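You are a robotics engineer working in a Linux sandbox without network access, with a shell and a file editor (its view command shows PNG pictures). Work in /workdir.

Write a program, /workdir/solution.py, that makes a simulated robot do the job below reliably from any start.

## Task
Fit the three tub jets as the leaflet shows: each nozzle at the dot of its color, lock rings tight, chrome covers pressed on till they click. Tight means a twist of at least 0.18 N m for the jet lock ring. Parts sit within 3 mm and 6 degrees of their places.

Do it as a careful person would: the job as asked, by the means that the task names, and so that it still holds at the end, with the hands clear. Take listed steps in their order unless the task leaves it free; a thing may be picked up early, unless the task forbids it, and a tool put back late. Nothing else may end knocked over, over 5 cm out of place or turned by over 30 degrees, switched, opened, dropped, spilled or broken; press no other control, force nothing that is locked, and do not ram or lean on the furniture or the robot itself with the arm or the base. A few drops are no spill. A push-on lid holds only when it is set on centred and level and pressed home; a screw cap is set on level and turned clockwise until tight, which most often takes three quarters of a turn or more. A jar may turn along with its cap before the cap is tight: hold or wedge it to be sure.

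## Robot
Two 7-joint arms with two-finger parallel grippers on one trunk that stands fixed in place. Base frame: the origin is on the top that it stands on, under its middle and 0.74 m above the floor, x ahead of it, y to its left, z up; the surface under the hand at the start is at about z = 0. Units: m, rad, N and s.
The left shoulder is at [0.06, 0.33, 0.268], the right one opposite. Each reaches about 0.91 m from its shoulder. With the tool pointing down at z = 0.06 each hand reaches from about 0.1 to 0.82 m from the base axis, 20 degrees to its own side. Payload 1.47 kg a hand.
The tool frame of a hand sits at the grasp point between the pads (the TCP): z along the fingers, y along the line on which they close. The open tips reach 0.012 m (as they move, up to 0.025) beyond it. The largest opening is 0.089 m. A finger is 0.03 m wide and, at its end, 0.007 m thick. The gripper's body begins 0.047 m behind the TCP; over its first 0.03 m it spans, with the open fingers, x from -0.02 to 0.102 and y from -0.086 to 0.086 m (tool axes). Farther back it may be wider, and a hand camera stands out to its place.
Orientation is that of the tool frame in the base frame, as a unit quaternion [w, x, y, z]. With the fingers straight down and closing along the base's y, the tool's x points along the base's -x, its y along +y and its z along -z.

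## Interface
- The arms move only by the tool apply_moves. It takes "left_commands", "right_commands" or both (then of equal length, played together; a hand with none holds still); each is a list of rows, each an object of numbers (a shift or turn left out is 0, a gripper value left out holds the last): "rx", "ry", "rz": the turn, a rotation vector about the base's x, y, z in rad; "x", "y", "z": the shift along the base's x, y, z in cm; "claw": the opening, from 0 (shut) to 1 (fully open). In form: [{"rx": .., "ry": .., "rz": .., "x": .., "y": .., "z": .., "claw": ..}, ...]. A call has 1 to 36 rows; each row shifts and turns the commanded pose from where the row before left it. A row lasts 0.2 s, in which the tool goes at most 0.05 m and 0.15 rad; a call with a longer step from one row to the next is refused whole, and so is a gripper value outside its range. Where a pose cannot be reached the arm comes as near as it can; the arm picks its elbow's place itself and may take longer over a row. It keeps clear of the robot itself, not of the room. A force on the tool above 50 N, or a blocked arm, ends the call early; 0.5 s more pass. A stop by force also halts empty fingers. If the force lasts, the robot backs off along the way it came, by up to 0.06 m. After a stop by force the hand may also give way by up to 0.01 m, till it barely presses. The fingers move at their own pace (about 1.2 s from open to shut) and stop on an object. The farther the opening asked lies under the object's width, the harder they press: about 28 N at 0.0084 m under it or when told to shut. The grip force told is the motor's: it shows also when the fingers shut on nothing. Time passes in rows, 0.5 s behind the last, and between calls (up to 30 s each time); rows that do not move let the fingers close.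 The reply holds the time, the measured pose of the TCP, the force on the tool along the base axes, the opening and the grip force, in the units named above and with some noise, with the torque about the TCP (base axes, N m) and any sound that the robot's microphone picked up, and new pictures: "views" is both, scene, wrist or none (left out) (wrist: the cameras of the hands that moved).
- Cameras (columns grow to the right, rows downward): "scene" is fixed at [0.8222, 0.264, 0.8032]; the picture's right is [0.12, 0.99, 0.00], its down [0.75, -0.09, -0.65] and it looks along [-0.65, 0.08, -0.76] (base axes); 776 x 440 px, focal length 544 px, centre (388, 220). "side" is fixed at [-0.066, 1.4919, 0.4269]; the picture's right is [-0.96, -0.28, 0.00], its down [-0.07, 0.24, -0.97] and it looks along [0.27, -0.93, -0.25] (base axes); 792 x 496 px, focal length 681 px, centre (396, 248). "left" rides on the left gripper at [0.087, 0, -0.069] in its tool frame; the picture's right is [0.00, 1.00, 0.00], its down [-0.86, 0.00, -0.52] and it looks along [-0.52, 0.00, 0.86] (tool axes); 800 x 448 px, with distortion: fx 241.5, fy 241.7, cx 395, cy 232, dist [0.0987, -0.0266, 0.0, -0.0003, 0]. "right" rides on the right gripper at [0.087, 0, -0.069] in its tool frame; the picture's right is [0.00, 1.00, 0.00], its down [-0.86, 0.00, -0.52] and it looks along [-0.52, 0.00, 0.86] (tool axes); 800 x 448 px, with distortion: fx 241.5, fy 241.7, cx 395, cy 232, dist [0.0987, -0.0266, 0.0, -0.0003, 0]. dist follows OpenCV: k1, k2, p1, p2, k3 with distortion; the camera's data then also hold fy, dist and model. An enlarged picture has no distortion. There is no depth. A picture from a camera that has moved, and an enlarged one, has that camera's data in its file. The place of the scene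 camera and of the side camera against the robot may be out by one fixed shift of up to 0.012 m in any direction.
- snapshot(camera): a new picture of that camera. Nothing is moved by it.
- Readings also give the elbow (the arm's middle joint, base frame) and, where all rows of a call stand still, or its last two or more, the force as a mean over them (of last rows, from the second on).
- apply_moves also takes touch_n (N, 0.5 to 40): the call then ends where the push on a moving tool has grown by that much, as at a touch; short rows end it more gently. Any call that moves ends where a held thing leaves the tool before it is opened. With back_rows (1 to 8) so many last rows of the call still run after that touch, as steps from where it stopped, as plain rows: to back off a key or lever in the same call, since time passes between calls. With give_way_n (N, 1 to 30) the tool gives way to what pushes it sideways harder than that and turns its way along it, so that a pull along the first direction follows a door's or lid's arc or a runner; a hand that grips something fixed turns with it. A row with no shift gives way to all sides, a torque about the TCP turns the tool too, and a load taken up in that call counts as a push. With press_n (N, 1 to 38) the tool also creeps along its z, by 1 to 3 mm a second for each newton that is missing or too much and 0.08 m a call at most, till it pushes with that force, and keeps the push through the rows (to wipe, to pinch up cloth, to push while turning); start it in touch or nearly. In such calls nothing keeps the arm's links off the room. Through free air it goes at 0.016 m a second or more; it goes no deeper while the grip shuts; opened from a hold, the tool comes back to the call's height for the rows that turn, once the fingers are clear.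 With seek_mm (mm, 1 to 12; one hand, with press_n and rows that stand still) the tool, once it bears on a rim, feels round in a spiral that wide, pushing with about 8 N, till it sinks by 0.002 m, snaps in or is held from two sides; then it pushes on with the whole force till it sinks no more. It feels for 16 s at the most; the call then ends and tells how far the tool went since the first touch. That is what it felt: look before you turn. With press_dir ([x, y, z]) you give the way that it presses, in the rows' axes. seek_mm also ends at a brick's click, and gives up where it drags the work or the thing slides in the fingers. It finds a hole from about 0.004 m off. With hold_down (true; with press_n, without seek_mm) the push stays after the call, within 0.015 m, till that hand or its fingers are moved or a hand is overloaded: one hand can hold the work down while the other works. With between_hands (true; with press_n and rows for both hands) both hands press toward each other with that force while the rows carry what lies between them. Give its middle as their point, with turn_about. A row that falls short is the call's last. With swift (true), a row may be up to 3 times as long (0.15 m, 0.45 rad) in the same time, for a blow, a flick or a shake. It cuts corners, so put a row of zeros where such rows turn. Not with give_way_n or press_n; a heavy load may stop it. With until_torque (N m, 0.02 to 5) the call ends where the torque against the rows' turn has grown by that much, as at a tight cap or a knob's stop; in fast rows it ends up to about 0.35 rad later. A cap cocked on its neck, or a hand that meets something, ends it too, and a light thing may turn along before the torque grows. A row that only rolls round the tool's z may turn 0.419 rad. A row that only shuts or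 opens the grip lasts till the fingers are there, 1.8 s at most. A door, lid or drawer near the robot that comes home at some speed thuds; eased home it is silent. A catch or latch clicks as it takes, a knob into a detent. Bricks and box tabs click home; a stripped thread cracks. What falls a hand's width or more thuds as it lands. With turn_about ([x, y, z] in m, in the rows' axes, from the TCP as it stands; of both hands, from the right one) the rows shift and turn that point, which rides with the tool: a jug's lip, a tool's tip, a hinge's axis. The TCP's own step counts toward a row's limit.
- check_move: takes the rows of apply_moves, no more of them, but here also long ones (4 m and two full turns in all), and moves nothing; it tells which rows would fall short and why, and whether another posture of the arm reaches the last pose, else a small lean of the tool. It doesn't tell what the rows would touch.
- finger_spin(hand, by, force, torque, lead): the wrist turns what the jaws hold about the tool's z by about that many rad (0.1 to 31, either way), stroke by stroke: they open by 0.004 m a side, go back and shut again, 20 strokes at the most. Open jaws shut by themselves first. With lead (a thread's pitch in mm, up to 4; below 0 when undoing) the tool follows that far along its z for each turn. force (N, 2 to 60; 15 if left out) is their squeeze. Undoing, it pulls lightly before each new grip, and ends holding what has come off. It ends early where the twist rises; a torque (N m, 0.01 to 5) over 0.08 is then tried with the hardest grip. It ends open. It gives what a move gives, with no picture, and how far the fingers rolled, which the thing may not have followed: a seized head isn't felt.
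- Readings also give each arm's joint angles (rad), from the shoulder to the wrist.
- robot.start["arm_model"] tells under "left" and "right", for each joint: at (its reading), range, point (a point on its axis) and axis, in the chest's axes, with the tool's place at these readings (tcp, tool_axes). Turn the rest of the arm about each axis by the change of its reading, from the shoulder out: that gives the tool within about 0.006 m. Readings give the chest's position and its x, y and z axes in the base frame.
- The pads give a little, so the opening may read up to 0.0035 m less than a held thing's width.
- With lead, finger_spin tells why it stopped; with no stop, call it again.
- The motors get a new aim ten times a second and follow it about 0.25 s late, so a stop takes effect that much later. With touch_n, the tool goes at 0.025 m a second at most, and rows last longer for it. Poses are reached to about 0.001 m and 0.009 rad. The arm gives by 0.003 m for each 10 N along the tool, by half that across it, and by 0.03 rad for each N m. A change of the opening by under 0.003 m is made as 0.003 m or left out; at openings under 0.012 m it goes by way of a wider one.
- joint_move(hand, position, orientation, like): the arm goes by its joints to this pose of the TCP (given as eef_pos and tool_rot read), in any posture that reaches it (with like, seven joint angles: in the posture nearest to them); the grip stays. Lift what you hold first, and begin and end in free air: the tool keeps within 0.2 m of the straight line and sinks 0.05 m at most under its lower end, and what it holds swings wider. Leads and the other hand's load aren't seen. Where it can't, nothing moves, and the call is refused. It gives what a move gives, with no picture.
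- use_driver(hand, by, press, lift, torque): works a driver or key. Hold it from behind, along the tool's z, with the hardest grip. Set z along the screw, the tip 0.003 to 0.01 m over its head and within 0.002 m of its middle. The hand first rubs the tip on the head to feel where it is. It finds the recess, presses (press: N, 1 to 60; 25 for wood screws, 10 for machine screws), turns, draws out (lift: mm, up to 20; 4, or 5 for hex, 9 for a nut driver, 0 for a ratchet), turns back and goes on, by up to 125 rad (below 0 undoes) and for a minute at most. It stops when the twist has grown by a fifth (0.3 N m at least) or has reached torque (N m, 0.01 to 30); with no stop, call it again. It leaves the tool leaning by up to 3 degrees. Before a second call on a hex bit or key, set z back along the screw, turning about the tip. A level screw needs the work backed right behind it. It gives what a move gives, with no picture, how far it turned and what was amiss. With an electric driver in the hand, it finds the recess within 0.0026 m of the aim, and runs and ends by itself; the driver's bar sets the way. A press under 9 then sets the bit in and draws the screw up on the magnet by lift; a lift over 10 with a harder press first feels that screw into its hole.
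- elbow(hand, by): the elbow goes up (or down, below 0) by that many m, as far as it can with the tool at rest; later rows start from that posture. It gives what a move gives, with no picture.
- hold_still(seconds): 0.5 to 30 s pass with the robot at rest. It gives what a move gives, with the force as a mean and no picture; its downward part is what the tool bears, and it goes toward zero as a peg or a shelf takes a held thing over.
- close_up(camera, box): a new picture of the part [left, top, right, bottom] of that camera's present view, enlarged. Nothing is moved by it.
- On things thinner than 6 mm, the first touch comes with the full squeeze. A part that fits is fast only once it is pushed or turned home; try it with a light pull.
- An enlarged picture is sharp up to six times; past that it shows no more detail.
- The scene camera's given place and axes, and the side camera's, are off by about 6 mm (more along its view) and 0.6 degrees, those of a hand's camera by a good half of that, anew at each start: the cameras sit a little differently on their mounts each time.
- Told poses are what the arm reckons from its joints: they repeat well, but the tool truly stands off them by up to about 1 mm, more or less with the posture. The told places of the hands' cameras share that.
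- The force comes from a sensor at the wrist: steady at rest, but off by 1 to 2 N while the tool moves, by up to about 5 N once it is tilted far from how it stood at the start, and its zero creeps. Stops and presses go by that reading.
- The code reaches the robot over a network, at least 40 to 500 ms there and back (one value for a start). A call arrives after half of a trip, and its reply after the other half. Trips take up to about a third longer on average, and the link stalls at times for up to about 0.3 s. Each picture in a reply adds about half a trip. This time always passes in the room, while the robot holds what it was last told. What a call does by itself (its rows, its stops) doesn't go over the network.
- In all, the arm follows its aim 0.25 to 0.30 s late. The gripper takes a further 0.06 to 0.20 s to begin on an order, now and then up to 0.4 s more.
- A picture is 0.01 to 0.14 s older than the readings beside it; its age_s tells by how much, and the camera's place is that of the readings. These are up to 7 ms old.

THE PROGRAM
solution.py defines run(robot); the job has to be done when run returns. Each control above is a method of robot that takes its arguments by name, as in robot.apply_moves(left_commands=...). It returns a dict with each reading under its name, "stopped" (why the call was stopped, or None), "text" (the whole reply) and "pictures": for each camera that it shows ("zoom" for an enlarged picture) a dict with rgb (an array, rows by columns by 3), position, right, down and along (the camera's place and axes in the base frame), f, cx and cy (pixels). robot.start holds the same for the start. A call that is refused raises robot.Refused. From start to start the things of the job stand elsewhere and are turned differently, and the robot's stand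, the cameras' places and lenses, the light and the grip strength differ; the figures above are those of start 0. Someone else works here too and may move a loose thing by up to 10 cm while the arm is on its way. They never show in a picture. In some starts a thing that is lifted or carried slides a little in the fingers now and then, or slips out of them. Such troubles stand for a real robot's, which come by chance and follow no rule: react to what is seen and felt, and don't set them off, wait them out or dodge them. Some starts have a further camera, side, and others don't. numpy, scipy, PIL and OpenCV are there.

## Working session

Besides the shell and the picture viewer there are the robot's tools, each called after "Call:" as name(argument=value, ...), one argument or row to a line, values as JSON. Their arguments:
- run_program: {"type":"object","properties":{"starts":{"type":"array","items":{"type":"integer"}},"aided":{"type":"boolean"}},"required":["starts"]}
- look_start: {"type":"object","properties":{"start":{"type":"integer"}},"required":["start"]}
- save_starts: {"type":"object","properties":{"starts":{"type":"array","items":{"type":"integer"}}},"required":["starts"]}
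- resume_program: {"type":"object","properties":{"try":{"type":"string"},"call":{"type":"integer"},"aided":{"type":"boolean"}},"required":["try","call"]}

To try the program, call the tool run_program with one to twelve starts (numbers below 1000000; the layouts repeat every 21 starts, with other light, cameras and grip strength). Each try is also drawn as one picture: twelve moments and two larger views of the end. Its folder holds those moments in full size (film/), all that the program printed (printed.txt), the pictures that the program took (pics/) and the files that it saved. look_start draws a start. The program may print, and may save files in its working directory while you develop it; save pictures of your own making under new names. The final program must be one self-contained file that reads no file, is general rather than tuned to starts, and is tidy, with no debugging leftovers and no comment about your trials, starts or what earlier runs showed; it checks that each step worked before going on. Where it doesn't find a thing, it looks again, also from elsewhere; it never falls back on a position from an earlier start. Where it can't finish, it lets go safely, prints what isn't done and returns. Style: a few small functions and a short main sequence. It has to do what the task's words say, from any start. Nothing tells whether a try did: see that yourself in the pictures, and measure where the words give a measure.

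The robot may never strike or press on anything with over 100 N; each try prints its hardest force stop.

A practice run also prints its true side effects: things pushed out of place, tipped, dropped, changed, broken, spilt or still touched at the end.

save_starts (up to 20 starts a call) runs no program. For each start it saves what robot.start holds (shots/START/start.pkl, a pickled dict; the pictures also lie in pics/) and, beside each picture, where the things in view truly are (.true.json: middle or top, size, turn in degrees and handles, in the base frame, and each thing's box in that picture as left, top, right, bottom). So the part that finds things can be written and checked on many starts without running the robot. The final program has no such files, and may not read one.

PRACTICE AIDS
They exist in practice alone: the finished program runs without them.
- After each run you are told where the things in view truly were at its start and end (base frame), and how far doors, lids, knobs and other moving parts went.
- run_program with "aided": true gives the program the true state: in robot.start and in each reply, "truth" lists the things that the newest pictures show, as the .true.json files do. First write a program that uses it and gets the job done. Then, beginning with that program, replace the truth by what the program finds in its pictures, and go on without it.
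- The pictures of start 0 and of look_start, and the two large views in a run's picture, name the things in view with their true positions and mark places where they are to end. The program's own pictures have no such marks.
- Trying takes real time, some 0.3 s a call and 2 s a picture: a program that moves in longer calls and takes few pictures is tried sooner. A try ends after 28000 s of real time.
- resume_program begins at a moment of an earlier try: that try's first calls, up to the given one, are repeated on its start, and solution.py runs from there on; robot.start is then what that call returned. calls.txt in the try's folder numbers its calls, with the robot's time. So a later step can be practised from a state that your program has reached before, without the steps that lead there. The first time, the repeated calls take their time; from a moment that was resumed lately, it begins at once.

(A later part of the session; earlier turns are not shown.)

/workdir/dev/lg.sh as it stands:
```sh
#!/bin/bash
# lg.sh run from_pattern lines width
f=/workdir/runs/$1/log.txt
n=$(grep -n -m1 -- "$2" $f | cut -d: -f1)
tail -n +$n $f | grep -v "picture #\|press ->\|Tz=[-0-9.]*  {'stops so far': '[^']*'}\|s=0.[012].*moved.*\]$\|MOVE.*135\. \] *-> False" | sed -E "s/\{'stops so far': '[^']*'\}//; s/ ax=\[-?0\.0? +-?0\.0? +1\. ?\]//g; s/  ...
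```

Call:
run_program(
  starts=[54,55,56,57,58,59,60,61,62,63,64,66],
)

```text
start 54: the program ran to its end; ended at 1050 s after 439 calls; force stops 0; side effects: none; picture: runs/038_start54/film.png
truly, at the start (base frame, m): blue jet nozzle middle [0.234, 0.638, 0.035], turned -11.0 degrees; jet gasket middle [0.213, 0.135, 0.017], turned -90.0 degrees; yellow jet nozzle middle [0.109, 0.53, 0.028], turned 115.0 degrees; jet gasket middle [0.258, 0.05, 0.017], turned -90.0 degrees; grey jet nozzle middle [0.26, 0.584, 0.035], turned 103.0 degrees; jet gasket middle [0.303, 0.135, 0.017], turned -90.0 degrees; jet lock ring middle [0.403, 0.6, 0.015], turned -90.0 degrees; chrome jet cover middle [0.376, 0.296, 0.021], turned 8.0 degrees; jet lock ring middle [0.403, 0.515, 0.015], turned -90.0 degrees; chrome jet cover middle [0.403, 0.19, 0.021], turned -90.0 degrees; jet lock ring middle [0.421, 0.426, 0.015], turned -24.0 degrees; chrome jet cover middle [0.379, 0.08, 0.021], turned -117.0 degrees; tub jets leaflet middle [0.604, 0.346, 0.133], turned -90.0 degrees; jet panel middle [0.253, 0.35, 0.039], turned -90.0 degrees; tub jets board middle [0.328, 0.35, 0.007], turned -90.0 degrees; teal pajama top middle [0.31, -0.228, 0.022], its own corners (two of the hem, then the upper outer ends) [[0.333, -0.279, 0.003], [0.304, -0.224, 0.002], [0.372, -0.196, 0.001], [0.195, -0.272, 0.002]], the middle of its top edge [0.275, -0.183, 0.002], 22% lying open
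truly, at the end (base frame, m): blue jet nozzle middle [0.251, 0.451, 0.067], turned 6.0 degrees; jet gasket middle [0.249, 0.25, 0.059], turned -56.0 degrees; yellow jet nozzle middle [0.249, 0.35, 0.067], turned 95.0 degrees; jet gasket middle [0.251, 0.451, 0.059], turned -4.0 degrees; grey jet nozzle middle [0.248, 0.251, 0.067], turned 74.0 degrees; jet gasket middle [0.25, 0.351, 0.059], turned -28.0 degrees; jet lock ring middle [0.25, 0.451, 0.069], turned -91.0 degrees; chrome jet cover middle [0.248, 0.251, 0.071], turned 41.0 degrees; jet lock ring middle [0.249, 0.351, 0.069], turned -79.0 degrees; chrome jet cover middle [0.249, 0.351, 0.071], turned -20.0 degrees; jet lock ring middle [0.248, 0.251, 0.069], turned -20.0 degrees; chrome jet cover middle [0.25, 0.451, 0.071], turned 1.0 degrees; jet panel middle [0.249, 0.351, 0.039], turned -91.0 degrees; tub jets board middle [0.328, 0.35, 0.007], turned -90.0 degrees; teal pajama top middle [0.31, -0.228, 0.022], its own corners (two of the hem, then the upper outer ends) [[0.333, -0.279, 0.003], [0.304, -0.224, 0.002], [0.372, -0.196, 0.001], [0.195, -0.272, 0.002]], the middle of its top edge [0.275, -0.183, 0.002], 22% lying open; tub jets leaflet middle [0.604, 0.346, 0.133], turned -90.0 degrees

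start 55: the program ran to its end; ended at 992 s after 471 calls; force stops 0; side effects: none; picture: runs/038_start55/film.png
truly, at the start (base frame, m): blue jet nozzle middle [0.234, 0.646, 0.035], turned 127.0 degrees; jet gasket middle [0.213, 0.135, 0.017], turned -90.0 degrees; yellow jet nozzle middle [0.109, 0.558, 0.028], turned -89.0 degrees; jet gasket middle [0.258, 0.05, 0.017], turned -90.0 degrees; grey jet nozzle middle [0.328, 0.585, 0.035], turned 27.0 degrees; jet gasket middle [0.303, 0.135, 0.017], turned -90.0 degrees; jet lock ring middle [0.421, 0.59, 0.015], turned 90.0 degrees; chrome jet cover middle [0.43, 0.279, 0.021], turned -73.0 degrees; jet lock ring middle [0.403, 0.515, 0.015], turned -90.0 degrees; chrome jet cover middle [0.374, 0.197, 0.021], turned 3.0 degrees; jet lock ring middle [0.403, 0.43, 0.015], turned -90.0 degrees; chrome jet cover middle [0.422, 0.053, 0.021], turned 3.0 degrees; jet panel middle [0.253, 0.35, 0.039], turned -90.0 degrees; tub jets board middle [0.328, 0.35, 0.007], turned -90.0 degrees; tub jets leaflet middle [0.6, 0.35, 0.133], turned -90.0 degrees; teal pajama top middle [0.31, -0.228, 0.022], its own corners (two of the hem, then the upper outer ends) [[0.333, -0.279, 0.003], [0.304, -0.224, 0.002], [0.372, -0.196, 0.001], [0.195, -0.272, 0.002]], the middle of its top edge [0.275, -0.183, 0.002], 22% lying open
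truly, at the end (base frame, m): blue jet nozzle middle [0.252, 0.45, 0.067], turned 145.0 degrees; jet gasket middle [0.251, 0.25, 0.059], turned -55.0 degrees; yellow jet nozzle middle [0.251, 0.351, 0.067], turned -116.0 degrees; jet gasket middle [0.252, 0.451, 0.059], turned -5.0 degrees; grey jet nozzle middle [0.25, 0.251, 0.067], turned 3.0 degrees; jet gasket middle [0.252, 0.351, 0.059], turned -28.0 degrees; jet lock ring middle [0.252, 0.451, 0.069], turned 119.0 degrees; chrome jet cover middle [0.252, 0.351, 0.071], turned 22.0 degrees; jet lock ring middle [0.251, 0.351, 0.069], turned -77.0 degrees; chrome jet cover middle [0.251, 0.251, 0.071], turned 45.0 degrees; jet lock ring middle [0.25, 0.251, 0.069], turned -98.0 degrees; chrome jet cover middle [0.252, 0.451, 0.071], turned 120.0 degrees; jet panel middle [0.251, 0.351, 0.039], turned -90.0 degrees; tub jets board middle [0.328, 0.35, 0.007], turned -90.0 degrees; teal pajama top middle [0.31, -0.228, 0.022], its own corners (two of the hem, then the upper outer ends) [[0.333, -0.279, 0.003], [0.304, -0.224, 0.002], [0.372, -0.196, 0.001], [0.195, -0.272, 0.002]], the middle of its top edge [0.275, -0.183, 0.002], 22% lying open; tub jets leaflet middle [0.6, 0.35, 0.133], turned -90.0 degrees

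start 56: the program ran to its end; ended at 1582 s after 677 calls; force stops 0; side effects: none; picture: runs/038_start56/film.png
truly, at the start (base frame, m): blue jet nozzle middle [0.248, 0.692, 0.035], turned 112.0 degrees; jet gasket middle [0.213, 0.135, 0.017], turned -90.0 degrees; yellow jet nozzle middle [0.107, 0.585, 0.014], turned -93.0 degrees; jet gasket middle [0.258, 0.05, 0.017], turned -90.0 degrees; grey jet nozzle middle [0.266, 0.567, 0.035], turned -2.0 degrees; jet gasket middle [0.303, 0.135, 0.017], turned -90.0 degrees; jet lock ring middle [0.403, 0.6, 0.015], turned -90.0 degrees; chrome jet cover middle [0.403, 0.28, 0.021], turned -90.0 degrees; jet lock ring middle [0.418, 0.534, 0.015], turned -81.0 degrees; chrome jet cover middle [0.394, 0.197, 0.021], turned -4.0 degrees; jet lock ring middle [0.361, 0.439, 0.015], turned 137.0 degrees; chrome jet cover middle [0.386, 0.098, 0.021], turned 3.0 degrees; teal pajama top middle [0.31, -0.228, 0.022], its own corners (two of the hem, then the upper outer ends) [[0.333, -0.279, 0.003], [0.304, -0.224, 0.002], [0.372, -0.196, 0.001], [0.195, -0.272, 0.002]], the middle of its top edge [0.275, -0.183, 0.002], 22% lying open; folded pajama top middle [0.577, -0.264, 0.031], turned 1.0 degrees; tub jets leaflet middle [0.6, 0.35, 0.133], turned -90.0 degrees; folded pajama top middle [0.576, -0.256, 0.01], turned -1.0 degrees
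truly, at the end (base frame, m): blue jet nozzle middle [0.252, 0.451, 0.067], turned 124.0 degrees; jet gasket middle [0.253, 0.451, 0.059], turned -1.0 degrees; yellow jet nozzle middle [0.253, 0.35, 0.067], turned 119.0 degrees; jet gasket middle [0.253, 0.351, 0.059], turned -26.0 degrees; grey jet nozzle middle [0.253, 0.25, 0.067], turned -28.0 degrees; jet gasket middle [0.253, 0.251, 0.059], turned -66.0 degrees; jet lock ring middle [0.252, 0.351, 0.069], turned -85.0 degrees; chrome jet cover middle [0.252, 0.451, 0.071], turned -39.0 degrees; jet lock ring middle [0.253, 0.251, 0.069], turned -75.0 degrees; chrome jet cover middle [0.253, 0.251, 0.071], turned 43.0 degrees; jet lock ring middle [0.252, 0.451, 0.069], turned 170.0 degrees; chrome jet cover middle [0.252, 0.351, 0.071], turned 95.0 degrees; jet panel middle [0.252, 0.351, 0.039], turned -90.0 degrees; tub jets board middle [0.328, 0.35, 0.007], turned -90.0 degrees; teal pajama top middle [0.31, -0.228, 0.022], its own corners (two of the hem, then the upper outer ends) [[0.333, -0.279, 0.003], [0.304, -0.224, 0.002], [0.372, -0.196, 0.001], [0.195, -0.272, 0.002]], the middle of its top edge [0.275, -0.183, 0.002], 22% lying open; tub jets leaflet middle [0.6, 0.35, 0.133], turned -90.0 degrees

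start 57: the program ran to its end; ended at 1044 s after 478 calls; force stops 0; side effects: none; picture: runs/038_start57/film.png
truly, at the start (base frame, m): blue jet nozzle middle [0.32, 0.528, 0.035], turned -47.0 degrees; jet gasket middle [0.213, 0.035, 0.017], turned -90.0 degrees; yellow jet nozzle middle [0.2, 0.477, 0.035], turned -173.0 degrees; jet gasket middle [0.258, -0.05, 0.017], turned -90.0 degrees; grey jet nozzle middle [0.271, 0.44, 0.035], turned -104.0 degrees; jet gasket middle [0.303, 0.035, 0.017], turned -90.0 degrees; jet lock ring middle [0.403, 0.5, 0.015], turned -90.0 degrees; chrome jet cover middle [0.425, 0.201, 0.021], turned -53.0 degrees; jet lock ring middle [0.434, 0.416, 0.015], turned 14.0 degrees; chrome jet cover middle [0.375, 0.075, 0.021], turned 79.0 degrees; jet lock ring middle [0.41, 0.301, 0.015], turned -1.0 degrees; chrome jet cover middle [0.434, -0.01, 0.021], turned 75.0 degrees; tub jets leaflet middle [0.6, 0.25, 0.133], turned -90.0 degrees; tub jets board middle [0.328, 0.25, 0.007], turned -90.0 degrees; jet panel middle [0.253, 0.25, 0.039], turned -90.0 degrees
truly, at the end (base frame, m): blue jet nozzle middle [0.253, 0.35, 0.067], turned -36.0 degrees; jet gasket middle [0.253, 0.35, 0.059], turned -38.0 degrees; yellow jet nozzle middle [0.253, 0.25, 0.067], turned 160.0 degrees; jet gasket middle [0.253, 0.15, 0.059], turned -76.0 degrees; grey jet nozzle middle [0.253, 0.15, 0.067], turned 169.0 degrees; jet gasket middle [0.253, 0.25, 0.059], turned -66.0 degrees; jet lock ring middle [0.252, 0.15, 0.069], turned -126.0 degrees; chrome jet cover middle [0.253, 0.35, 0.071], turned 38.0 degrees; jet lock ring middle [0.252, 0.25, 0.069], turned -21.0 degrees; chrome jet cover middle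 [0.252, 0.25, 0.071], turned 143.0 degrees; jet lock ring middle [0.252, 0.35, 0.069], turned 42.0 degrees; chrome jet cover middle [0.252, 0.15, 0.071], turned 118.0 degrees; jet panel middle [0.252, 0.25, 0.039], turned -90.0 degrees; tub jets board middle [0.328, 0.25, 0.007], turned -90.0 degrees; teal pajama top middle [0.31, -0.328, 0.022], its own corners (two of the hem, then the upper outer ends) [[0.333, -0.379, 0.003], [0.304, -0.324, 0.002], [0.372, -0.296, 0.001], [0.195, -0.372, 0.002]], the middle of its top edge [0.275, -0.283, 0.002], 22% lying open; tub jets leaflet middle [0.6, 0.25, 0.133], turned -90.0 degrees

start 58: the program ran to its end; ended at 1059 s after 480 calls; force stops 0; side effects: none; picture: runs/038_start58/film.png
truly, at the start (base frame, m): blue jet nozzle middle [0.212, 0.765, 0.028], turned -131.0 degrees; jet gasket middle [0.213, 0.135, 0.017], turned -90.0 degrees; yellow jet nozzle middle [0.187, 0.6, 0.035], turned -125.0 degrees; jet gasket middle [0.258, 0.05, 0.017], turned -90.0 degrees; grey jet nozzle middle [0.327, 0.595, 0.035], turned 125.0 degrees; jet gasket middle [0.303, 0.135, 0.017], turned -90.0 degrees; jet lock ring middle [0.403, 0.6, 0.015], turned -90.0 degrees; chrome jet cover middle [0.37, 0.303, 0.021], turned 103.0 degrees; jet lock ring middle [0.435, 0.524, 0.015], turned 50.0 degrees; chrome jet cover middle [0.416, 0.199, 0.021], turned -43.0 degrees; jet lock ring middle [0.436, 0.433, 0.015], turned -62.0 degrees; chrome jet cover middle [0.405, 0.069, 0.021], turned 163.0 degrees
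truly, at the end (base frame, m): blue jet nozzle middle [0.254, 0.451, 0.067], turned -124.0 degrees; jet gasket middle [0.254, 0.25, 0.059], turned -67.0 degrees; yellow jet nozzle middle [0.253, 0.351, 0.067], turned -131.0 degrees; jet gasket middle [0.254, 0.451, 0.059], turned -1.0 degrees; grey jet nozzle middle [0.254, 0.25, 0.067], turned 109.0 degrees; jet gasket middle [0.254, 0.351, 0.059], turned -38.0 degrees; jet lock ring middle [0.253, 0.451, 0.069], turned -60.0 degrees; chrome jet cover middle [0.253, 0.251, 0.071], turned 120.0 degrees; jet lock ring middle [0.253, 0.351, 0.069], turned 48.0 degrees; chrome jet cover middle [0.253, 0.351, 0.071], turned 28.0 degrees; jet lock ring middle [0.253, 0.251, 0.069], turned -97.0 degrees; chrome jet cover middle [0.254, 0.451, 0.071], turned -77.0 degrees; jet panel middle [0.253, 0.351, 0.039], turned -90.0 degrees; tub jets board middle [0.328, 0.35, 0.007], turned -90.0 degrees; teal pajama top middle [0.31, -0.228, 0.022], its own corners (two of the hem, then the upper outer ends) [[0.333, -0.279, 0.003], [0.304, -0.224, 0.002], [0.372, -0.196, 0.001], [0.195, -0.272, 0.002]], the middle of its top edge [0.275, -0.183, 0.002], 22% lying open; tub jets leaflet middle [0.6, 0.35, 0.133], turned -90.0 degrees

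start 59: the program ran to its end; ended at 975 s after 443 calls; force stops 0; side effects: none; picture: runs/038_start59/film.png
truly, at the start (base frame, m): blue jet nozzle middle [0.304, 0.756, 0.028], turned 101.0 degrees; jet gasket middle [0.213, 0.135, 0.017], turned -90.0 degrees; yellow jet nozzle middle [0.209, 0.544, 0.035], turned 122.0 degrees; jet gasket middle [0.258, 0.05, 0.017], turned -90.0 degrees; grey jet nozzle middle [0.267, 0.594, 0.035], turned 110.0 degrees; jet gasket middle [0.303, 0.135, 0.017], turned -90.0 degrees; jet lock ring middle [0.419, 0.581, 0.015], turned 84.0 degrees; chrome jet cover middle [0.429, 0.266, 0.021], turned 165.0 degrees; jet lock ring middle [0.403, 0.515, 0.015], turned -90.0 degrees; chrome jet cover middle [0.382, 0.16, 0.021], turned -98.0 degrees; jet lock ring middle [0.403, 0.43, 0.015], turned -90.0 degrees; chrome jet cover middle [0.424, 0.075, 0.021], turned -87.0 degrees; teal pajama top middle [0.31, -0.228, 0.022], its own corners (two of the hem, then the upper outer ends) [[0.333, -0.279, 0.003], [0.304, -0.224, 0.002], [0.372, -0.196, 0.001], [0.195, -0.272, 0.002]], the middle of its top edge [0.275, -0.183, 0.002], 22% lying open; folded pajama top middle [0.577, -0.264, 0.031], turned 1.0 degrees; tub jets leaflet middle [0.6, 0.35, 0.133], turned -90.0 degrees
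truly, at the end (base frame, m): blue jet nozzle middle [0.253, 0.45, 0.067], turned 123.0 degrees; jet gasket middle [0.253, 0.25, 0.06], turned -55.0 degrees; yellow jet nozzle middle [0.253, 0.35, 0.067], turned 97.0 degrees; jet gasket middle [0.254, 0.451, 0.059], turned -1.0 degrees; grey jet nozzle middle [0.252, 0.25, 0.067], turned 86.0 degrees; jet gasket middle [0.254, 0.35, 0.059], turned -27.0 degrees; jet lock ring middle [0.253, 0.45, 0.069], turned 122.0 degrees; chrome jet cover middle [0.253, 0.35, 0.071], turned -98.0 degrees; jet lock ring middle [0.253, 0.35, 0.069], turned -77.0 degrees; chrome jet cover middle [0.253, 0.25, 0.071], turned -46.0 degrees; jet lock ring middle [0.253, 0.25, 0.069], turned -87.0 degrees; chrome jet cover middle [0.253, 0.45, 0.071], turned 21.0 degrees; jet panel middle [0.253, 0.35, 0.039], turned -90.0 degrees; tub jets board middle [0.328, 0.35, 0.007], turned -90.0 degrees; teal pajama top middle [0.31, -0.228, 0.022], its own corners (two of the hem, then the upper outer ends) [[0.333, -0.279, 0.003], [0.304, -0.224, 0.002], [0.372, -0.196, 0.001], [0.195, -0.272, 0.002]], the middle of its top edge [0.275, -0.183, 0.002], 22% lying open; tub jets leaflet middle [0.6, 0.35, 0.133], turned -90.0 degrees

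start 60: the program ran to its end; ended at 940 s after 443 calls; force stops 0; side effects: none; picture: runs/038_start60/film.png
truly, at the start (base frame, m): blue jet nozzle middle [0.229, 0.617, 0.035], turned 51.0 degrees; jet gasket middle [0.213, 0.135, 0.017], turned -90.0 degrees; yellow jet nozzle middle [0.116, 0.603, 0.028], turned 140.0 degrees; jet gasket middle [0.258, 0.05, 0.017], turned -90.0 degrees; grey jet nozzle middle [0.221, 0.547, 0.035], turned -27.0 degrees; jet gasket middle [0.303, 0.135, 0.017], turned -90.0 degrees; jet lock ring middle [0.403, 0.6, 0.015], turned -90.0 degrees; chrome jet cover middle [0.365, 0.289, 0.021], turned -99.0 degrees; jet lock ring middle [0.418, 0.518, 0.015], turned -61.0 degrees; chrome jet cover middle [0.417, 0.167, 0.021], turned -164.0 degrees; jet lock ring middle [0.403, 0.43, 0.015], turned -90.0 degrees; chrome jet cover middle [0.416, 0.074, 0.021], turned 32.0 degrees; jet panel middle [0.253, 0.35, 0.039], turned -90.0 degrees; tub jets leaflet middle [0.6, 0.35, 0.133], turned -90.0 degrees; tub jets board middle [0.328, 0.35, 0.007], turned -90.0 degrees; teal pajama top middle [0.31, -0.228, 0.022], its own corners (two of the hem, then the upper outer ends) [[0.333, -0.279, 0.003], [0.304, -0.224, 0.002], [0.372, -0.196, 0.001], [0.195, -0.272, 0.002]], the middle of its top edge [0.275, -0.183, 0.002], 22% lying open
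truly, at the end (base frame, m): blue jet nozzle middle [0.252, 0.45, 0.067], turned 71.0 degrees; jet gasket middle [0.253, 0.25, 0.059], turned -66.0 degrees; yellow jet nozzle middle [0.252, 0.349, 0.067], turned 116.0 degrees; jet gasket middle [0.252, 0.45, 0.059], turned -23.0 degrees; grey jet nozzle middle [0.253, 0.25, 0.067], turned -70.0 degrees; jet gasket middle [0.253, 0.35, 0.059], turned -38.0 degrees; jet lock ring middle [0.252, 0.45, 0.069], turned -61.0 degrees; chrome jet cover middle [0.252, 0.25, 0.071], turned -66.0 degrees; jet lock ring middle [0.252, 0.35, 0.069], turned -47.0 degrees; chrome jet cover middle [0.252, 0.35, 0.071], turned -96.0 degrees; jet lock ring middle [0.252, 0.25, 0.069], turned -90.0 degrees; chrome jet cover middle [0.252, 0.45, 0.071], turned 151.0 degrees; jet panel middle [0.252, 0.35, 0.039], turned -90.0 degrees; tub jets board middle [0.328, 0.35, 0.007], turned -90.0 degrees; teal pajama top middle [0.31, -0.228, 0.022], its own corners (two of the hem, then the upper outer ends) [[0.333, -0.279, 0.003], [0.304, -0.224, 0.002], [0.372, -0.196, 0.001], [0.195, -0.272, 0.002]], the middle of its top edge [0.275, -0.183, 0.002], 22% lying open; tub jets leaflet middle [0.6, 0.35, 0.133], turned -90.0 degrees

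start 61: the program ran to its end; ended at 1169 s after 567 calls; force stops 0; side effects: none; picture: runs/038_start61/film.png
truly, at the start (base frame, m): blue jet nozzle middle [0.276, 0.751, 0.014], turned -5.0 degrees; jet gasket middle [0.213, 0.135, 0.017], turned -90.0 degrees; yellow jet nozzle middle [0.117, 0.508, 0.014], turned -92.0 degrees; jet gasket middle [0.258, 0.05, 0.017], turned -90.0 degrees; grey jet nozzle middle [0.308, 0.602, 0.035], turned -79.0 degrees; jet gasket middle [0.303, 0.135, 0.017], turned -90.0 degrees; jet lock ring middle [0.405, 0.573, 0.015], turned -78.0 degrees; chrome jet cover middle [0.443, 0.279, 0.021], turned -31.0 degrees; jet lock ring middle [0.397, 0.497, 0.015], turned 85.0 degrees; chrome jet cover middle [0.403, 0.19, 0.021], turned -90.0 degrees; jet lock ring middle [0.394, 0.414, 0.015], turned 0.0 degrees; chrome jet cover middle [0.414, 0.059, 0.021], turned -38.0 degrees; jet panel middle [0.253, 0.35, 0.039], turned -90.0 degrees; tub jets board middle [0.328, 0.35, 0.007], turned -90.0 degrees; tub jets leaflet middle [0.6, 0.35, 0.133], turned -90.0 degrees; teal pajama top middle [0.31, -0.228, 0.022], its own corners (two of the hem, then the upper outer ends) [[0.333, -0.279, 0.003], [0.304, -0.224, 0.002], [0.372, -0.196, 0.001], [0.195, -0.272, 0.002]], the middle of its top edge [0.275, -0.183, 0.002], 22% lying open
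truly, at the end (base frame, m): blue jet nozzle middle [0.252, 0.449, 0.067], turned -147.0 degrees; jet gasket middle [0.253, 0.249, 0.059], turned -55.0 degrees; yellow jet nozzle middle [0.252, 0.349, 0.067], turned -108.0 degrees; jet gasket middle [0.253, 0.45, 0.059], turned -1.0 degrees; grey jet nozzle middle [0.252, 0.249, 0.067], turned -107.0 degrees; jet gasket middle [0.253, 0.349, 0.059], turned -27.0 degrees; jet lock ring middle [0.252, 0.449, 0.069], turned -53.0 degrees; chrome jet cover middle [0.252, 0.349, 0.071], turned 69.0 degrees; jet lock ring middle [0.252, 0.349, 0.069], turned 99.0 degrees; chrome jet cover middle [0.252, 0.249, 0.071], turned -47.0 degrees; jet lock ring middle [0.252, 0.249, 0.069], turned 8.0 degrees; chrome jet cover middle [0.253, 0.45, 0.071], turned 81.0 degrees; jet panel middle [0.252, 0.349, 0.039], turned -90.0 degrees; tub jets board middle [0.328, 0.35, 0.007], turned -90.0 degrees; teal pajama top middle [0.31, -0.228, 0.022], its own corners (two of the hem, then the upper outer ends) [[0.333, -0.279, 0.003], [0.304, -0.224, 0.002], [0.372, -0.196, 0.001], [0.195, -0.272, 0.002]], the middle of its top edge [0.275, -0.183, 0.002], 22% lying open; tub jets leaflet middle [0.6, 0.35, 0.133], turned -90.0 degrees

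start 62: the program ran to its end; ended at 1099 s after 431 calls; force stops 0; side effects: none; picture: runs/038_start62/film.png
truly, at the start (base frame, m): blue jet nozzle middle [0.356, 0.659, 0.028], turned 39.0 degrees; jet gasket middle [0.213, 0.035, 0.017], turned -90.0 degrees; yellow jet nozzle middle [0.243, 0.446, 0.035], turned -46.0 degrees; jet gasket middle [0.258, -0.05, 0.017], turned -90.0 degrees; grey jet nozzle middle [0.324, 0.475, 0.035], turned -90.0 degrees; jet gasket middle [0.303, 0.035, 0.017], turned -90.0 degrees; jet lock ring middle [0.403, 0.5, 0.015], turned -90.0 degrees; chrome jet cover middle [0.443, 0.2, 0.021], turned 154.0 degrees; jet lock ring middle [0.414, 0.43, 0.015], turned 165.0 degrees; chrome jet cover middle [0.417, 0.084, 0.021], turned -121.0 degrees; jet lock ring middle [0.428, 0.338, 0.015], turned 31.0 degrees; chrome jet cover middle [0.437, -0.004, 0.021], turned -165.0 degrees; jet panel middle [0.253, 0.25, 0.039], turned -90.0 degrees; tub jets leaflet middle [0.6, 0.25, 0.133], turned -90.0 degrees; tub jets board middle [0.328, 0.25, 0.007], turned -90.0 degrees
truly, at the end (base frame, m): blue jet nozzle middle [0.252, 0.351, 0.067], turned 40.0 degrees; jet gasket middle [0.253, 0.35, 0.059], turned -38.0 degrees; yellow jet nozzle middle [0.252, 0.251, 0.067], turned -102.0 degrees; jet gasket middle [0.253, 0.15, 0.059], turned -76.0 degrees; grey jet nozzle middle [0.254, 0.15, 0.067], turned -116.0 degrees; jet gasket middle [0.253, 0.25, 0.059], turned -66.0 degrees; jet lock ring middle [0.253, 0.15, 0.069], turned -126.0 degrees; chrome jet cover middle [0.252, 0.35, 0.071], turned -95.0 degrees; jet lock ring middle [0.253, 0.25, 0.069], turned 126.0 degrees; chrome jet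 cover middle [0.253, 0.25, 0.071], turned -67.0 degrees; jet lock ring middle [0.252, 0.35, 0.069], turned 33.0 degrees; chrome jet cover middle [0.253, 0.15, 0.071], turned -121.0 degrees; jet panel middle [0.253, 0.25, 0.039], turned -90.0 degrees; tub jets board middle [0.328, 0.25, 0.007], turned -90.0 degrees; teal pajama top middle [0.31, -0.328, 0.022], its own corners (two of the hem, then the upper outer ends) [[0.333, -0.379, 0.003], [0.304, -0.324, 0.002], [0.372, -0.296, 0.001], [0.195, -0.372, 0.002]], the middle of its top edge [0.275, -0.283, 0.002], 22% lying open; tub jets leaflet middle [0.6, 0.25, 0.133], turned -90.0 degrees

start 63: the program ran to its end; ended at 1043 s after 433 calls; force stops 0; side effects: none; picture: runs/038_start63/film.png
truly, at the start (base frame, m): blue jet nozzle middle [0.22, 0.669, 0.035], turned -157.0 degrees; jet gasket middle [0.213, 0.135, 0.017], turned -90.0 degrees; yellow jet nozzle middle [0.161, 0.568, 0.035], turned 11.0 degrees; jet gasket middle [0.258, 0.05, 0.017], turned -90.0 degrees; grey jet nozzle middle [0.257, 0.575, 0.035], turned 31.0 degrees; jet gasket middle [0.303, 0.135, 0.017], turned -90.0 degrees; jet lock ring middle [0.429, 0.598, 0.015], turned -170.0 degrees; chrome jet cover middle [0.382, 0.286, 0.021], turned 135.0 degrees; jet lock ring middle [0.427, 0.499, 0.015], turned 41.0 degrees; chrome jet cover middle [0.408, 0.16, 0.021], turned -16.0 degrees; jet lock ring middle [0.409, 0.407, 0.015], turned -1.0 degrees; chrome jet cover middle [0.408, 0.04, 0.021], turned -62.0 degrees; tub jets leaflet middle [0.6, 0.35, 0.133], turned -90.0 degrees; jet panel middle [0.253, 0.35, 0.039], turned -90.0 degrees; tub jets board middle [0.328, 0.35, 0.007], turned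 -90.0 degrees; teal pajama top middle [0.31, -0.228, 0.022], its own corners (two of the hem, then the upper outer ends) [[0.333, -0.279, 0.003], [0.304, -0.224, 0.002], [0.372, -0.196, 0.001], [0.195, -0.272, 0.002]], the middle of its top edge [0.275, -0.183, 0.002], 22% lying open
truly, at the end (base frame, m): blue jet nozzle middle [0.251, 0.45, 0.067], turned -138.0 degrees; jet gasket middle [0.252, 0.25, 0.059], turned -66.0 degrees; yellow jet nozzle middle [0.251, 0.35, 0.067], turned -7.0 degrees; jet gasket middle [0.252, 0.451, 0.059], turned 0.0 degrees; grey jet nozzle middle [0.251, 0.25, 0.067], turned 3.0 degrees; jet gasket middle [0.252, 0.35, 0.059], turned -27.0 degrees; jet lock ring middle [0.251, 0.45, 0.069], turned 173.0 degrees; chrome jet cover middle [0.251, 0.25, 0.071], turned 168.0 degrees; jet lock ring middle [0.251, 0.35, 0.069], turned 44.0 degrees; chrome jet cover middle [0.251, 0.35, 0.071], turned 65.0 degrees; jet lock ring middle [0.251, 0.25, 0.069], turned 8.0 degrees; chrome jet cover middle [0.251, 0.45, 0.071], turned 56.0 degrees; jet panel middle [0.251, 0.35, 0.039], turned -90.0 degrees; tub jets board middle [0.328, 0.35, 0.007], turned -90.0 degrees; teal pajama top middle [0.31, -0.228, 0.022], its own corners (two of the hem, then the upper outer ends) [[0.333, -0.279, 0.003], [0.304, -0.224, 0.002], [0.372, -0.196, 0.001], [0.195, -0.272, 0.002]], the middle of its top edge [0.275, -0.183, 0.002], 22% lying open; tub jets leaflet middle [0.6, 0.35, 0.133], turned -90.0 degrees

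start 64: the program ran to its end; ended at 1089 s after 477 calls; force stops 0; side effects: none; picture: runs/038_start64/film.png
truly, at the start (base frame, m): blue jet nozzle middle [0.325, 0.674, 0.035], turned 29.0 degrees; jet gasket middle [0.213, 0.135, 0.017], turned -90.0 degrees; yellow jet nozzle middle [0.116, 0.491, 0.028], turned -71.0 degrees; jet gasket middle [0.258, 0.05, 0.017], turned -90.0 degrees; grey jet nozzle middle [0.277, 0.546, 0.035], turned -32.0 degrees; jet gasket middle [0.303, 0.135, 0.017], turned -90.0 degrees; jet lock ring middle [0.433, 0.604, 0.015], turned -178.0 degrees; chrome jet cover middle [0.393, 0.301, 0.021], turned -173.0 degrees; jet lock ring middle [0.361, 0.505, 0.015], turned -132.0 degrees; chrome jet cover middle [0.366, 0.205, 0.021], turned -75.0 degrees; jet lock ring middle [0.403, 0.43, 0.015], turned -90.0 degrees; chrome jet cover middle [0.423, 0.019, 0.021], turned 159.0 degrees; tub jets leaflet middle [0.6, 0.35, 0.133], turned -90.0 degrees; tub jets board middle [0.328, 0.35, 0.007], turned -90.0 degrees; jet panel middle [0.253, 0.35, 0.039], turned -90.0 degrees; teal pajama top middle [0.31, -0.228, 0.022], its own corners (two of the hem, then the upper outer ends) [[0.333, -0.279, 0.003], [0.304, -0.224, 0.002], [0.372, -0.196, 0.001], [0.195, -0.272, 0.002]], the middle of its top edge [0.275, -0.183, 0.002], 22% lying open
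truly, at the end (base frame, m): blue jet nozzle middle [0.252, 0.45, 0.067], turned 56.0 degrees; jet gasket middle [0.254, 0.25, 0.059], turned -66.0 degrees; yellow jet nozzle middle [0.252, 0.35, 0.067], turned -83.0 degrees; jet gasket middle [0.252, 0.451, 0.059], turned 0.0 degrees; grey jet nozzle middle [0.253, 0.25, 0.067], turned -89.0 degrees; jet gasket middle [0.253, 0.35, 0.059], turned -38.0 degrees; jet lock ring middle [0.252, 0.45, 0.069], turned -150.0 degrees; chrome jet cover middle [0.253, 0.35, 0.071], turned -111.0 degrees; jet lock ring middle [0.253, 0.35, 0.069], turned -113.0 degrees; chrome jet cover middle [0.253, 0.25, 0.071], turned -31.0 degrees; jet lock ring middle [0.253, 0.25, 0.069], turned -95.0 degrees; chrome jet cover middle [0.252, 0.45, 0.071], turned -84.0 degrees; jet panel middle [0.253, 0.35, 0.039], turned -90.0 degrees; tub jets board middle [0.328, 0.35, 0.007], turned -90.0 degrees; teal pajama top middle [0.31, -0.228, 0.022], its own corners (two of the hem, then the upper outer ends) [[0.333, -0.279, 0.003], [0.304, -0.224, 0.002], [0.372, -0.196, 0.001], [0.195, -0.272, 0.002]], the middle of its top edge [0.275, -0.183, 0.002], 22% lying open; tub jets leaflet middle [0.6, 0.35, 0.133], turned -90.0 degrees

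start 66: the program ran to its end; ended at 1121 s after 527 calls; force stops 0; side effects: none; picture: runs/038_start66/film.png
truly, at the start (base frame, m): blue jet nozzle middle [0.268, 0.575, 0.035], turned -179.0 degrees; jet gasket middle [0.213, 0.035, 0.017], turned -90.0 degrees; yellow jet nozzle middle [0.11, 0.499, 0.014], turned -85.0 degrees; jet gasket middle [0.258, -0.05, 0.017], turned -90.0 degrees; grey jet nozzle middle [0.265, 0.501, 0.035], turned 9.0 degrees; jet gasket middle [0.303, 0.035, 0.017], turned -90.0 degrees; jet lock ring middle [0.443, 0.498, 0.015], turned 42.0 degrees; chrome jet cover middle [0.424, 0.179, 0.021], turned -139.0 degrees; jet lock ring middle [0.403, 0.415, 0.015], turned -90.0 degrees; chrome jet cover middle [0.375, 0.09, 0.021], turned 170.0 degrees; jet lock ring middle [0.374, 0.33, 0.015], turned -111.0 degrees; chrome jet cover middle [0.436, -0.002, 0.021], turned -111.0 degrees; jet panel middle [0.253, 0.25, 0.039], turned -90.0 degrees; tub jets board middle [0.328, 0.25, 0.007], turned -90.0 degrees; tub jets leaflet middle [0.6, 0.25, 0.133], turned -90.0 degrees
truly, at the end (base frame, m): blue jet nozzle middle [0.252, 0.35, 0.067], turned -173.0 degrees; jet gasket middle [0.253, 0.351, 0.06], turned -27.0 degrees; yellow jet nozzle middle [0.252, 0.25, 0.067], turned -178.0 degrees; jet gasket middle [0.253, 0.25, 0.059], turned -55.0 degrees; grey jet nozzle middle [0.252, 0.151, 0.067], turned -28.0 degrees; jet gasket middle [0.253, 0.15, 0.059], turned -76.0 degrees; jet lock ring middle [0.252, 0.25, 0.069], turned 37.0 degrees; chrome jet cover middle [0.252, 0.35, 0.071], turned -56.0 degrees; jet lock ring middle [0.252, 0.15, 0.069], turned -98.0 degrees; chrome jet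 cover middle [0.253, 0.15, 0.071], turned -147.0 degrees; jet lock ring middle [0.252, 0.35, 0.069], turned -59.0 degrees; chrome jet cover middle [0.253, 0.25, 0.071], turned -49.0 degrees; jet panel middle [0.252, 0.25, 0.039], turned -90.0 degrees; tub jets board middle [0.328, 0.25, 0.007], turned -90.0 degrees; teal pajama top middle [0.31, -0.328, 0.022], its own corners (two of the hem, then the upper outer ends) [[0.333, -0.379, 0.003], [0.304, -0.324, 0.002], [0.372, -0.296, 0.001], [0.195, -0.372, 0.002]], the middle of its top edge [0.275, -0.283, 0.002], 22% lying open; tub jets leaflet middle [0.6, 0.25, 0.133], turned -90.0 degrees
```

```bash
cd /workdir; cp -r src dev/src038; python3 dev/sum.py 038 | cut -c1-420
```

```text
038_start54 1049.5s | @0: scanx10 | yellow cover@373: easex3
038_start55 991.5s | @0: scanx10 | yellow nozzle@62: easex2 | blue nozzle@90: easex2 | grey gasket@118: centrex1 | blue cover@429: scanx7
038_start56 1581.3s | @0: scanx5 | blue nozzle@27: scanx6 takex3 set_onx2 thudx1 NOSETx1 easex2 | grey nozzle@99: easex2 | yellow nozzle@127: scanx14 stand_upx8 takex10 put_downx5 thudx1 | blue gasket@300: centrex1 | grey gasket@366: centrex1 | grey ring@508: takex2 | yellow cover@647: popx1
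038_start57 1044.0s | blue gasket@96: scanx5 centrex1 | grey gasket@210: centrex1
038_start58 1058.8s | @0: scanx19 | blue nozzle@106: easex2 | grey gasket@134: centrex1
038_start59 975.0s | @0: scanx12 | blue cover@407: scanx4
038_start60 940.4s | @0: scanx8 | yellow nozzle@58: easex2 | blue gasket@191: takex2
038_start61 1169.1s | @0: scanx12 | grey nozzle@41: easex2 | yellow nozzle@68: stand_upx2 takex3 put_downx2 | blue nozzle@134: stand_upx2 takex3 put_downx2 | grey gasket@197: centrex1 | yellow gasket@261: centrex1 | blue cover@525: scanx7
038_start62 1098.5s | @0: scanx7 | yellow nozzle@56: easex2
038_start63 1042.8s | @0: scanx10
038_start64 1088.4s | @0: scanx12 | grey gasket@119: centrex1 | blue cover@433: scanx8
038_start66 1120.7s | yellow nozzle@74: scanx8 stand_upx6 takex7 put_downx4 thudx1 | blue gasket@196: scanx5
```

```bash
cd /workdir && dev/lg.sh 038_start66 "mount yellow nozzle" 400 150 | grep -v "check \|stand_up ->\|take ->\|put_down ->" | sed -E 's/(scan [0-9.]+s).*(<nozzle yellow[^>]*>).*/\1 \2/' | head -75
```

```text
74 mount yellow nozzle
77 scan 1.5s <nozzle yellow [139.2 505.1 23.6] ax=[-1. -0.1 0.] s=0.47>
77 stand_up <nozzle yellow [139.2 505.1 23.6] ax=[-1. -0.1 0.] s=0.47>
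77 best_grip -> None
78 best_grip -> (0.0968, -0.3000)
78 take <nozzle yellow [139.2 505.1 23.6] ax=[-1. -0.1 0.] s=0.47> 0.0968 -0.3000
80 apply 5 p=[94.3 500.8 92.1] w=0.0361 ff=0.1 F=[0.2, 0.1, 0.3] 
81 fit <nozzle yellow [138.2 501.8 14.3] ax=[-1. -0.09 0.] s=0.68> moved [-0.9 -3.3 -9.3]
83 apply 5 p=[92.9 497.2 31.2] w=0.0361 ff=0.0 F=[0.2, 0.0, 0.2] 
84 apply p=[92.9 497.2 31.2] w=0.0171 ff=26.8 F=[-0.1, 0.1, 0.4] 
87 best_grip -> None
87 best_grip -> None
88 best_grip -> (2.2808, -0.3000)
88 best_grip -> None
89 best_grip -> (0.2808, -0.3000)
89 best_grip -> None
89 best_grip -> None
89 best_grip -> None
90 best_grip -> (1.2808, -0.3000)
90 best_grip -> None
91 best_grip -> (2.3664, -0.3000)
92 best_grip -> (2.3664, 0.7854)
92 put_down <nozzle yellow [248.7 594.7 21.8] ax=[0.71 -0.7 -0.] s=0.68> 2.3664 -0.3000
93 apply p=[281.4 562.3 189.9] w=0.0 ff=16.4 F=[-0.1, -0.1, -0.5] row 18: LEFT 
96 apply 3 p=[281. 563.2 34.6] w=0.0 ff=21.6 F=[0.5, 0.0, 0.1] row 17: touch 
100 scan 1.3s 
100 stand_up <nozzle yellow [248.7 594.7 21.8] ax=[0.71 -0.7 -0.] s=0.68>
101 best_grip -> (2.3664, 0.7854)
101 take <nozzle yellow [248.7 594.7 21.8] ax=[0.71 -0.7 -0.] s=0.68> 2.3664 0.7854
103 apply 5 p=[291.8 552.2 90.9] w=0.0361 ff=0.0 F=[-0.1, 0.2, 0.9] 
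107 scan 1.7s <nozzle yellow [164.9 718. 15.] ax=[-0.91 0.42 0.] s=0.61>
109 scan 1.1s <nozzle yellow [164.5 718.5 22.] ax=[-0.89 0.45 0.] s=0.36>
109 stand_up <nozzle yellow [164.5 718.5 22.] ax=[-0.89 0.45 0.] s=0.36>
109 best_grip -> None
110 best_grip -> (2.6787, 0)
110 take <nozzle yellow [164.5 718.5 22.] ax=[-0.89 0.45 0.] s=0.36> 2.6787 0
112 apply 5 p=[123. 739.7 89.5] w=0.0361 ff=0.1 F=[-0.2, -0.1, -0.1] 
113 fit <nozzle yellow [163.3 718.4 14.3] ax=[-0.91 0.42 0.] s=0.69> moved [-1.2 -0.1 -7.7]
115 apply 5 p=[121. 738. 27.3] w=0.0361 ff=0.1 F=[0.0, 0.3, -0.1] 
116 apply p=[121. 738. 27.4] w=0.0176 ff=26.9 F=[0.1, 0.5, -0.1] 
120 best_grip -> (6.0197, 0)
121 best_grip -> (2.8781, 0.7854)
121 put_down <nozzle yellow [111.3 737.3 14.3] ax=[0.97 -0.26 -0.] s=0.69> 6.0197 0
122 apply p=[137.3 732.9 189.7] w=0.0 ff=21.5 F=[-0.1, 0.2, 0.1] row 11: LEFT {'heard': 'thud'}
125 apply 3 p=[156.5 725.3 24.4] w=0.0 ff=21.7 F=[0.2, -0.2, 0.4] row 17: touch 
129 scan 1.1s <nozzle yellow [128.6 763.5 13.9] ax=[-0.15 0.99 0.] s=0.47>
129 stand_up <nozzle yellow [111.3 737.3 14.3] ax=[0.97 -0.26 -0.] s=0.69>
130 best_grip -> (2.8781, 0.7854)
130 take <nozzle yellow [111.3 737.3 14.3] ax=[0.97 -0.26 -0.] s=0.69> 2.8781 0.7854
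132 apply 5 p=[169.6 721.2 83.6] w=0.0361 ff=0.0 F=[0.3, 0.1, 0.5] 
136 scan 1.2s <nozzle yellow [128.6 764.1 16.3] ax=[-0.15 0.99 0.] s=0.43>
136 stand_up <nozzle yellow [128.6 764.1 16.3] ax=[-0.15 0.99 0.] s=0.43>
136 best_grip -> None
137 best_grip -> (1.7261, 0)
137 take <nozzle yellow [128.6 764.1 16.3] ax=[-0.15 0.99 0.] s=0.43> 1.7261 0
139 apply 5 p=[121.7 810.6 85.4] w=0.0361 ff=0.1 F=[0.4, 0.1, 0.0] 
140 fit <nozzle yellow [128.2 763.5 14.1] ax=[-0.16 0.99 0.] s=0.65> moved [-0.4 -0.5 -2.2]
142 apply 5 p=[121.2 810.3 27.8] w=0.0361 ff=0.1 F=[0.3, 0.0, 0.3] 
143 apply p=[121.2 810.3 28.] w=0.0171 ff=26.5 F=[0.1, -0.5, 0.0] 
147 best_grip -> (6.0749, 0)
148 best_grip -> (2.9333, 0.7854)
148 put_down <nozzle yellow [96.7 796.8 14.1] ax=[0.98 -0.21 -0.] s=0.65> 6.0749 0
151 apply 3 p=[143.3 787.2 27.9] w=0.0171 ff=27.2 F=[0.3, -0.2, 0.3] row 16: touch 
155 scan 1.0s <nozzle yellow [97.1 796.8 14.1] ax=[0.98 -0.21 0.] s=0.51>
155 stand_up <nozzle yellow [97.1 796.8 14.1] ax=[0.98 -0.21 0.] s=0.51>
156 best_grip -> (2.9285, 0.7854)
156 take <nozzle yellow [97.1 796.8 14.1] ax=[0.98 -0.21 0.] s=0.51> 2.9285 0.7854
158 apply 5 p=[156.2 784.1 83.5] w=0.0361 ff=0.0 F=[0.4, -0.1, 0.7] 
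159 fit <nozzle yellow [97. 796.5 14.] ax=[0.98 -0.21 0.] s=0.60> moved [-0.1 -0.3 -0.1]
161 apply 5 p=[155.7 784.3 31.6] w=0.0361 ff=0.1 F=[0.2, -0.2, 0.5] 
162 apply p=[155.8 784.3 31.6] w=0.0176 ff=27.5 F=[-0.2, 0.2, 0.6] 
166 best_grip -> (1.3963, -0.7854)
166 put_down <nozzle yellow [124.2 790.5 0.1] s=0.60> 1.3963 -0.7854
169 apply 3 p=[127.3 807.6 61.1] w=0.0176 ff=26.4 F=[-0.1, 0.0, -0.1] row 16: touch 
173 scan 1.0s <nozzle yellow [123.8 790.3 1.] s=0.47>
```

```bash
cd /workdir && dev/lg.sh 038_start56 "mount yellow nozzle" 400 150 | grep -v "check \|stand_up ->\|take ->\|put_down ->\| scan \|best_grip\|apply 5.*0\.[0-9] F.*\] $" | head -70
```

```text
127 mount yellow nozzle
130 stand_up <nozzle yellow [132.3 584.3 13.4] ax=[-1. 0.06 0.] s=0.50>
131 take <nozzle yellow [132.3 584.3 13.4] ax=[-1. 0.06 0.] s=0.50> 6.2258 0
134 fit <nozzle yellow [132.5 584.3 14.1] ax=[-1. 0.06 0.] s=0.60> moved [0.3 -0. 0.6]
137 apply p=[86. 586.9 28.] w=0.0173 ff=27.8 F=[0.0, -0.4, 0.5] 
142 put_down <nozzle yellow [77.9 592.6 14.1] ax=[0.97 -0.24 -0.] s=0.60> 9.1809 0
145 apply 3 p=[122.7 581. 30.5] w=0.0173 ff=28.0 F=[0.3, -0.1, 0.5] row 13: touch 
149 stand_up <nozzle yellow [75.6 593.5 12.7] ax=[0.97 -0.24 0.] s=0.49>
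150 take <nozzle yellow [75.6 593.5 12.7] ax=[0.97 -0.24 0.] s=0.49> 2.9013 0.7854
153 fit <nozzle yellow [77.2 593.5 13.1] ax=[0.97 -0.24 0.] s=0.51> moved [1.7 0. 0.5]
156 apply p=[135.6 579. 29.5] w=0.0175 ff=27.5 F=[0.3, -1.2, 0.5] 
158 apply p=[136.3 579.4 69.] w=0.0 ff=21.8 F=[-0.2, -1.6, 0.2] row 1: LEFT 
167 stand_up <nozzle yellow [100.6 590.1 14.] ax=[0.92 -0.4 0.] s=0.50>
168 take <nozzle yellow [100.6 590.1 14.] ax=[0.92 -0.4 0.] s=0.50> 2.7309 0
171 fit <nozzle yellow [101.9 589.1 13.3] ax=[0.91 -0.4 0.] s=0.62> moved [1.3 -1. -0.7]
173 apply 5 p=[144.9 570.5 31.2] w=0.036 ff=0.1 F=[0.3, -1.5, 2.5] row 15: touch 
178 stand_up <nozzle yellow [100.7 590. 13.8] ax=[0.92 -0.4 0.] s=0.50>
179 take <nozzle yellow [100.7 590. 13.8] ax=[0.92 -0.4 0.] s=0.50> -0.4127 0
182 fit <nozzle yellow [101.3 590.3 14.3] ax=[0.92 -0.4 0.] s=0.64> moved [0.6 0.3 0.5]
184 apply 5 p=[144.3 571.5 32.2] w=0.036 ff=0.0 F=[0.3, -1.2, 0.2] row 15: touch 
189 stand_up <nozzle yellow [100.6 590. 14.2] ax=[0.92 -0.4 0.] s=0.50>
190 take <nozzle yellow [100.6 590. 14.2] ax=[0.92 -0.4 0.] s=0.50> 2.7305 -0.3000
193 fit <nozzle yellow [102.4 588.7 13.4] ax=[0.91 -0.41 0.] s=0.65> moved [1.7 -1.3 -0.8]
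195 apply 5 p=[143.6 570. 30.4] w=0.036 ff=0.0 F=[0.1, -0.8, 0.4] row 15: touch 
196 apply p=[143.7 570. 30.4] w=0.0175 ff=28.1 F=[0.3, -0.8, 0.3] 
205 put_down <nozzle yellow [100.5 573. 13.4] ax=[0.99 0.16 -0.] s=0.65> 3.3033 -0.3000
208 apply 3 p=[145.6 580.9 30.4] w=0.0175 ff=28.4 F=[0.2, -0.8, 0.3] row 15: touch 
212 stand_up <nozzle yellow [98.9 574.5 13.3] ax=[0.99 0.16 0.] s=0.48>
213 take <nozzle yellow [98.9 574.5 13.3] ax=[0.99 0.16 0.] s=0.48> -2.9807 0.7854
216 fit <nozzle yellow [99.9 574.2 13.7] ax=[0.99 0.16 0.] s=0.52> moved [1.1 -0.3 0.3]
218 apply 5 p=[158.9 583.4 32.8] w=0.036 ff=0.0 F=[0.1, -0.9, 1.3] row 14: touch 
219 apply p=[158.9 583.4 32.8] w=0.0175 ff=27.9 F=[0.3, -0.6, 0.5] 
223 put_down <nozzle yellow [127.4 578.6 -0.2] s=0.52> 1.2217 -0.7854
225 apply p=[132.8 595.1 87.3] w=0.0 ff=21.2 F=[0.8, -0.4, 0.4] row 4: LEFT {'heard': 'thud'}
227 apply 3 p=[133.5 595. 53.6] w=0.0 ff=21.9 F=[0.5, -0.3, 0.1] 
232 take <nozzle yellow [127.4 578.6 -0.2] s=0.52> 1.2217 0
240 stand_up <nozzle yellow [89.7 424.3 13.] ax=[0.23 0.97 0.] s=0.51>
241 take <nozzle yellow [89.7 424.3 13.] ax=[0.23 0.97 0.] s=0.51> 1.3410 -0.3000
244 fit <nozzle yellow [90.3 423.5 13.3] ax=[0.23 0.97 0.] s=0.65> moved [0.6 -0.7 0.3]
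247 apply p=[102.4 475.7 30.4] w=0.0175 ff=27.9 F=[0.2, -0.7, -0.1] 
252 put_down <nozzle yellow [224.4 707.5 20.] ax=[0.85 -0.52 -0.] s=0.65> 5.7345 -0.3000
255 apply 3 p=[270.6 679.6 37.1] w=0.0175 ff=27.7 F=[0.6, -0.6, 0.3] row 16: touch 
259 stand_up <nozzle yellow [222.7 708. 20.8] ax=[0.87 -0.5 0.] s=0.53>
260 take <nozzle yellow [222.7 708. 20.8] ax=[0.87 -0.5 0.] s=0.53> 2.6160 0.7854
263 fit <nozzle yellow [223.4 708.1 20.2] ax=[0.87 -0.5 0.] s=0.54> moved [0.7 0.1 -0.7]
266 apply p=[275.2 678. 37.7] w=0.0175 ff=27.9 F=[0.0, -0.4, -0.4] 
270 put_down <nozzle yellow [247.6 694.3 6.3] s=0.54> 1.0472 -0.7854
273 apply 3 p=[256.2 710.3 66.7] w=0.0175 ff=27.8 F=[0.0, -0.4, 0.1] row 16: touch 
278 take <nozzle yellow [246.7 696.8 8.4] s=0.53> 1.3963 0
281 fit <nozzle yellow [247.4 695.8 6.8] s=0.69> moved [0.7 -1. -1.6]
284 apply p=[248. 696. 65.1] w=0.0175 ff=28.0 F=[0.1, -0.4, -0.1] 
286 set_on yellow <nozzle yellow [247.4 695.8 6.8] s=0.69> 0
289 fit <socket [252.3 351.8 69.] s=0.80> moved [0.2 0. 0.]
290 fit <nozzle [226.3 320.5 113.5] s=0.40> moved [-1.3 0.4 -0.7]
290 fit <nozzle [225.9 319.7 111.6] ax=[-0.01 -0.02 1.] s=0.42> moved [-1.7 -0.4 -2.6]
290 in_hand -> [-1.3 0.4 -58.7]
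292 apply 3 p=[253.1 351.4 97.1] w=0.0175 ff=28.2 F=[0.1, -0.7, 0.5] row 28: touch 
293 apply ease p=[253.1 351. 97.1] w=0.0175 ff=27.9 F=[-0.2, 0.8, 6.1] 
293 set_on -> True
300 apply 4 p=[252.5 352.2 119.3] w=0.0 ff=20.1 F=[0.5, -0.6, 0.2] row 13: touch 
300 press (nozzle) -> 0.0003
300 mount -> True
300 mount blue gasket
304 take <gasket [213.8 136.3 16.2] s=0.60 bar=0.00> -0.1985 0
307 fit <gasket [213.2 135.8 13.6] s=0.63 bar=0.00> moved [-0.6 -0.5 -2.5]
310 apply p=[213.2 135.4 33.8] w=0.0353 ff=2.5 F=[0.0, -0.3, 1.3] 
312 set_on blue <gasket [213.2 135.8 13.6] s=0.63 bar=-0.02> 0
315 fit <stem [252.2 451.6 69.5] s=0.59> moved [0.3 0.2 0.]
317 apply 3 p=[252.2 451.8 104.6] w=0.0487 ff=28.3 F=[0.1, -0.5, 0.0] 
318 apply p=[252.2 451.8 104.7] w=0.0497 ff=28.3 F=[0.2, -0.5, 0.1] 
```

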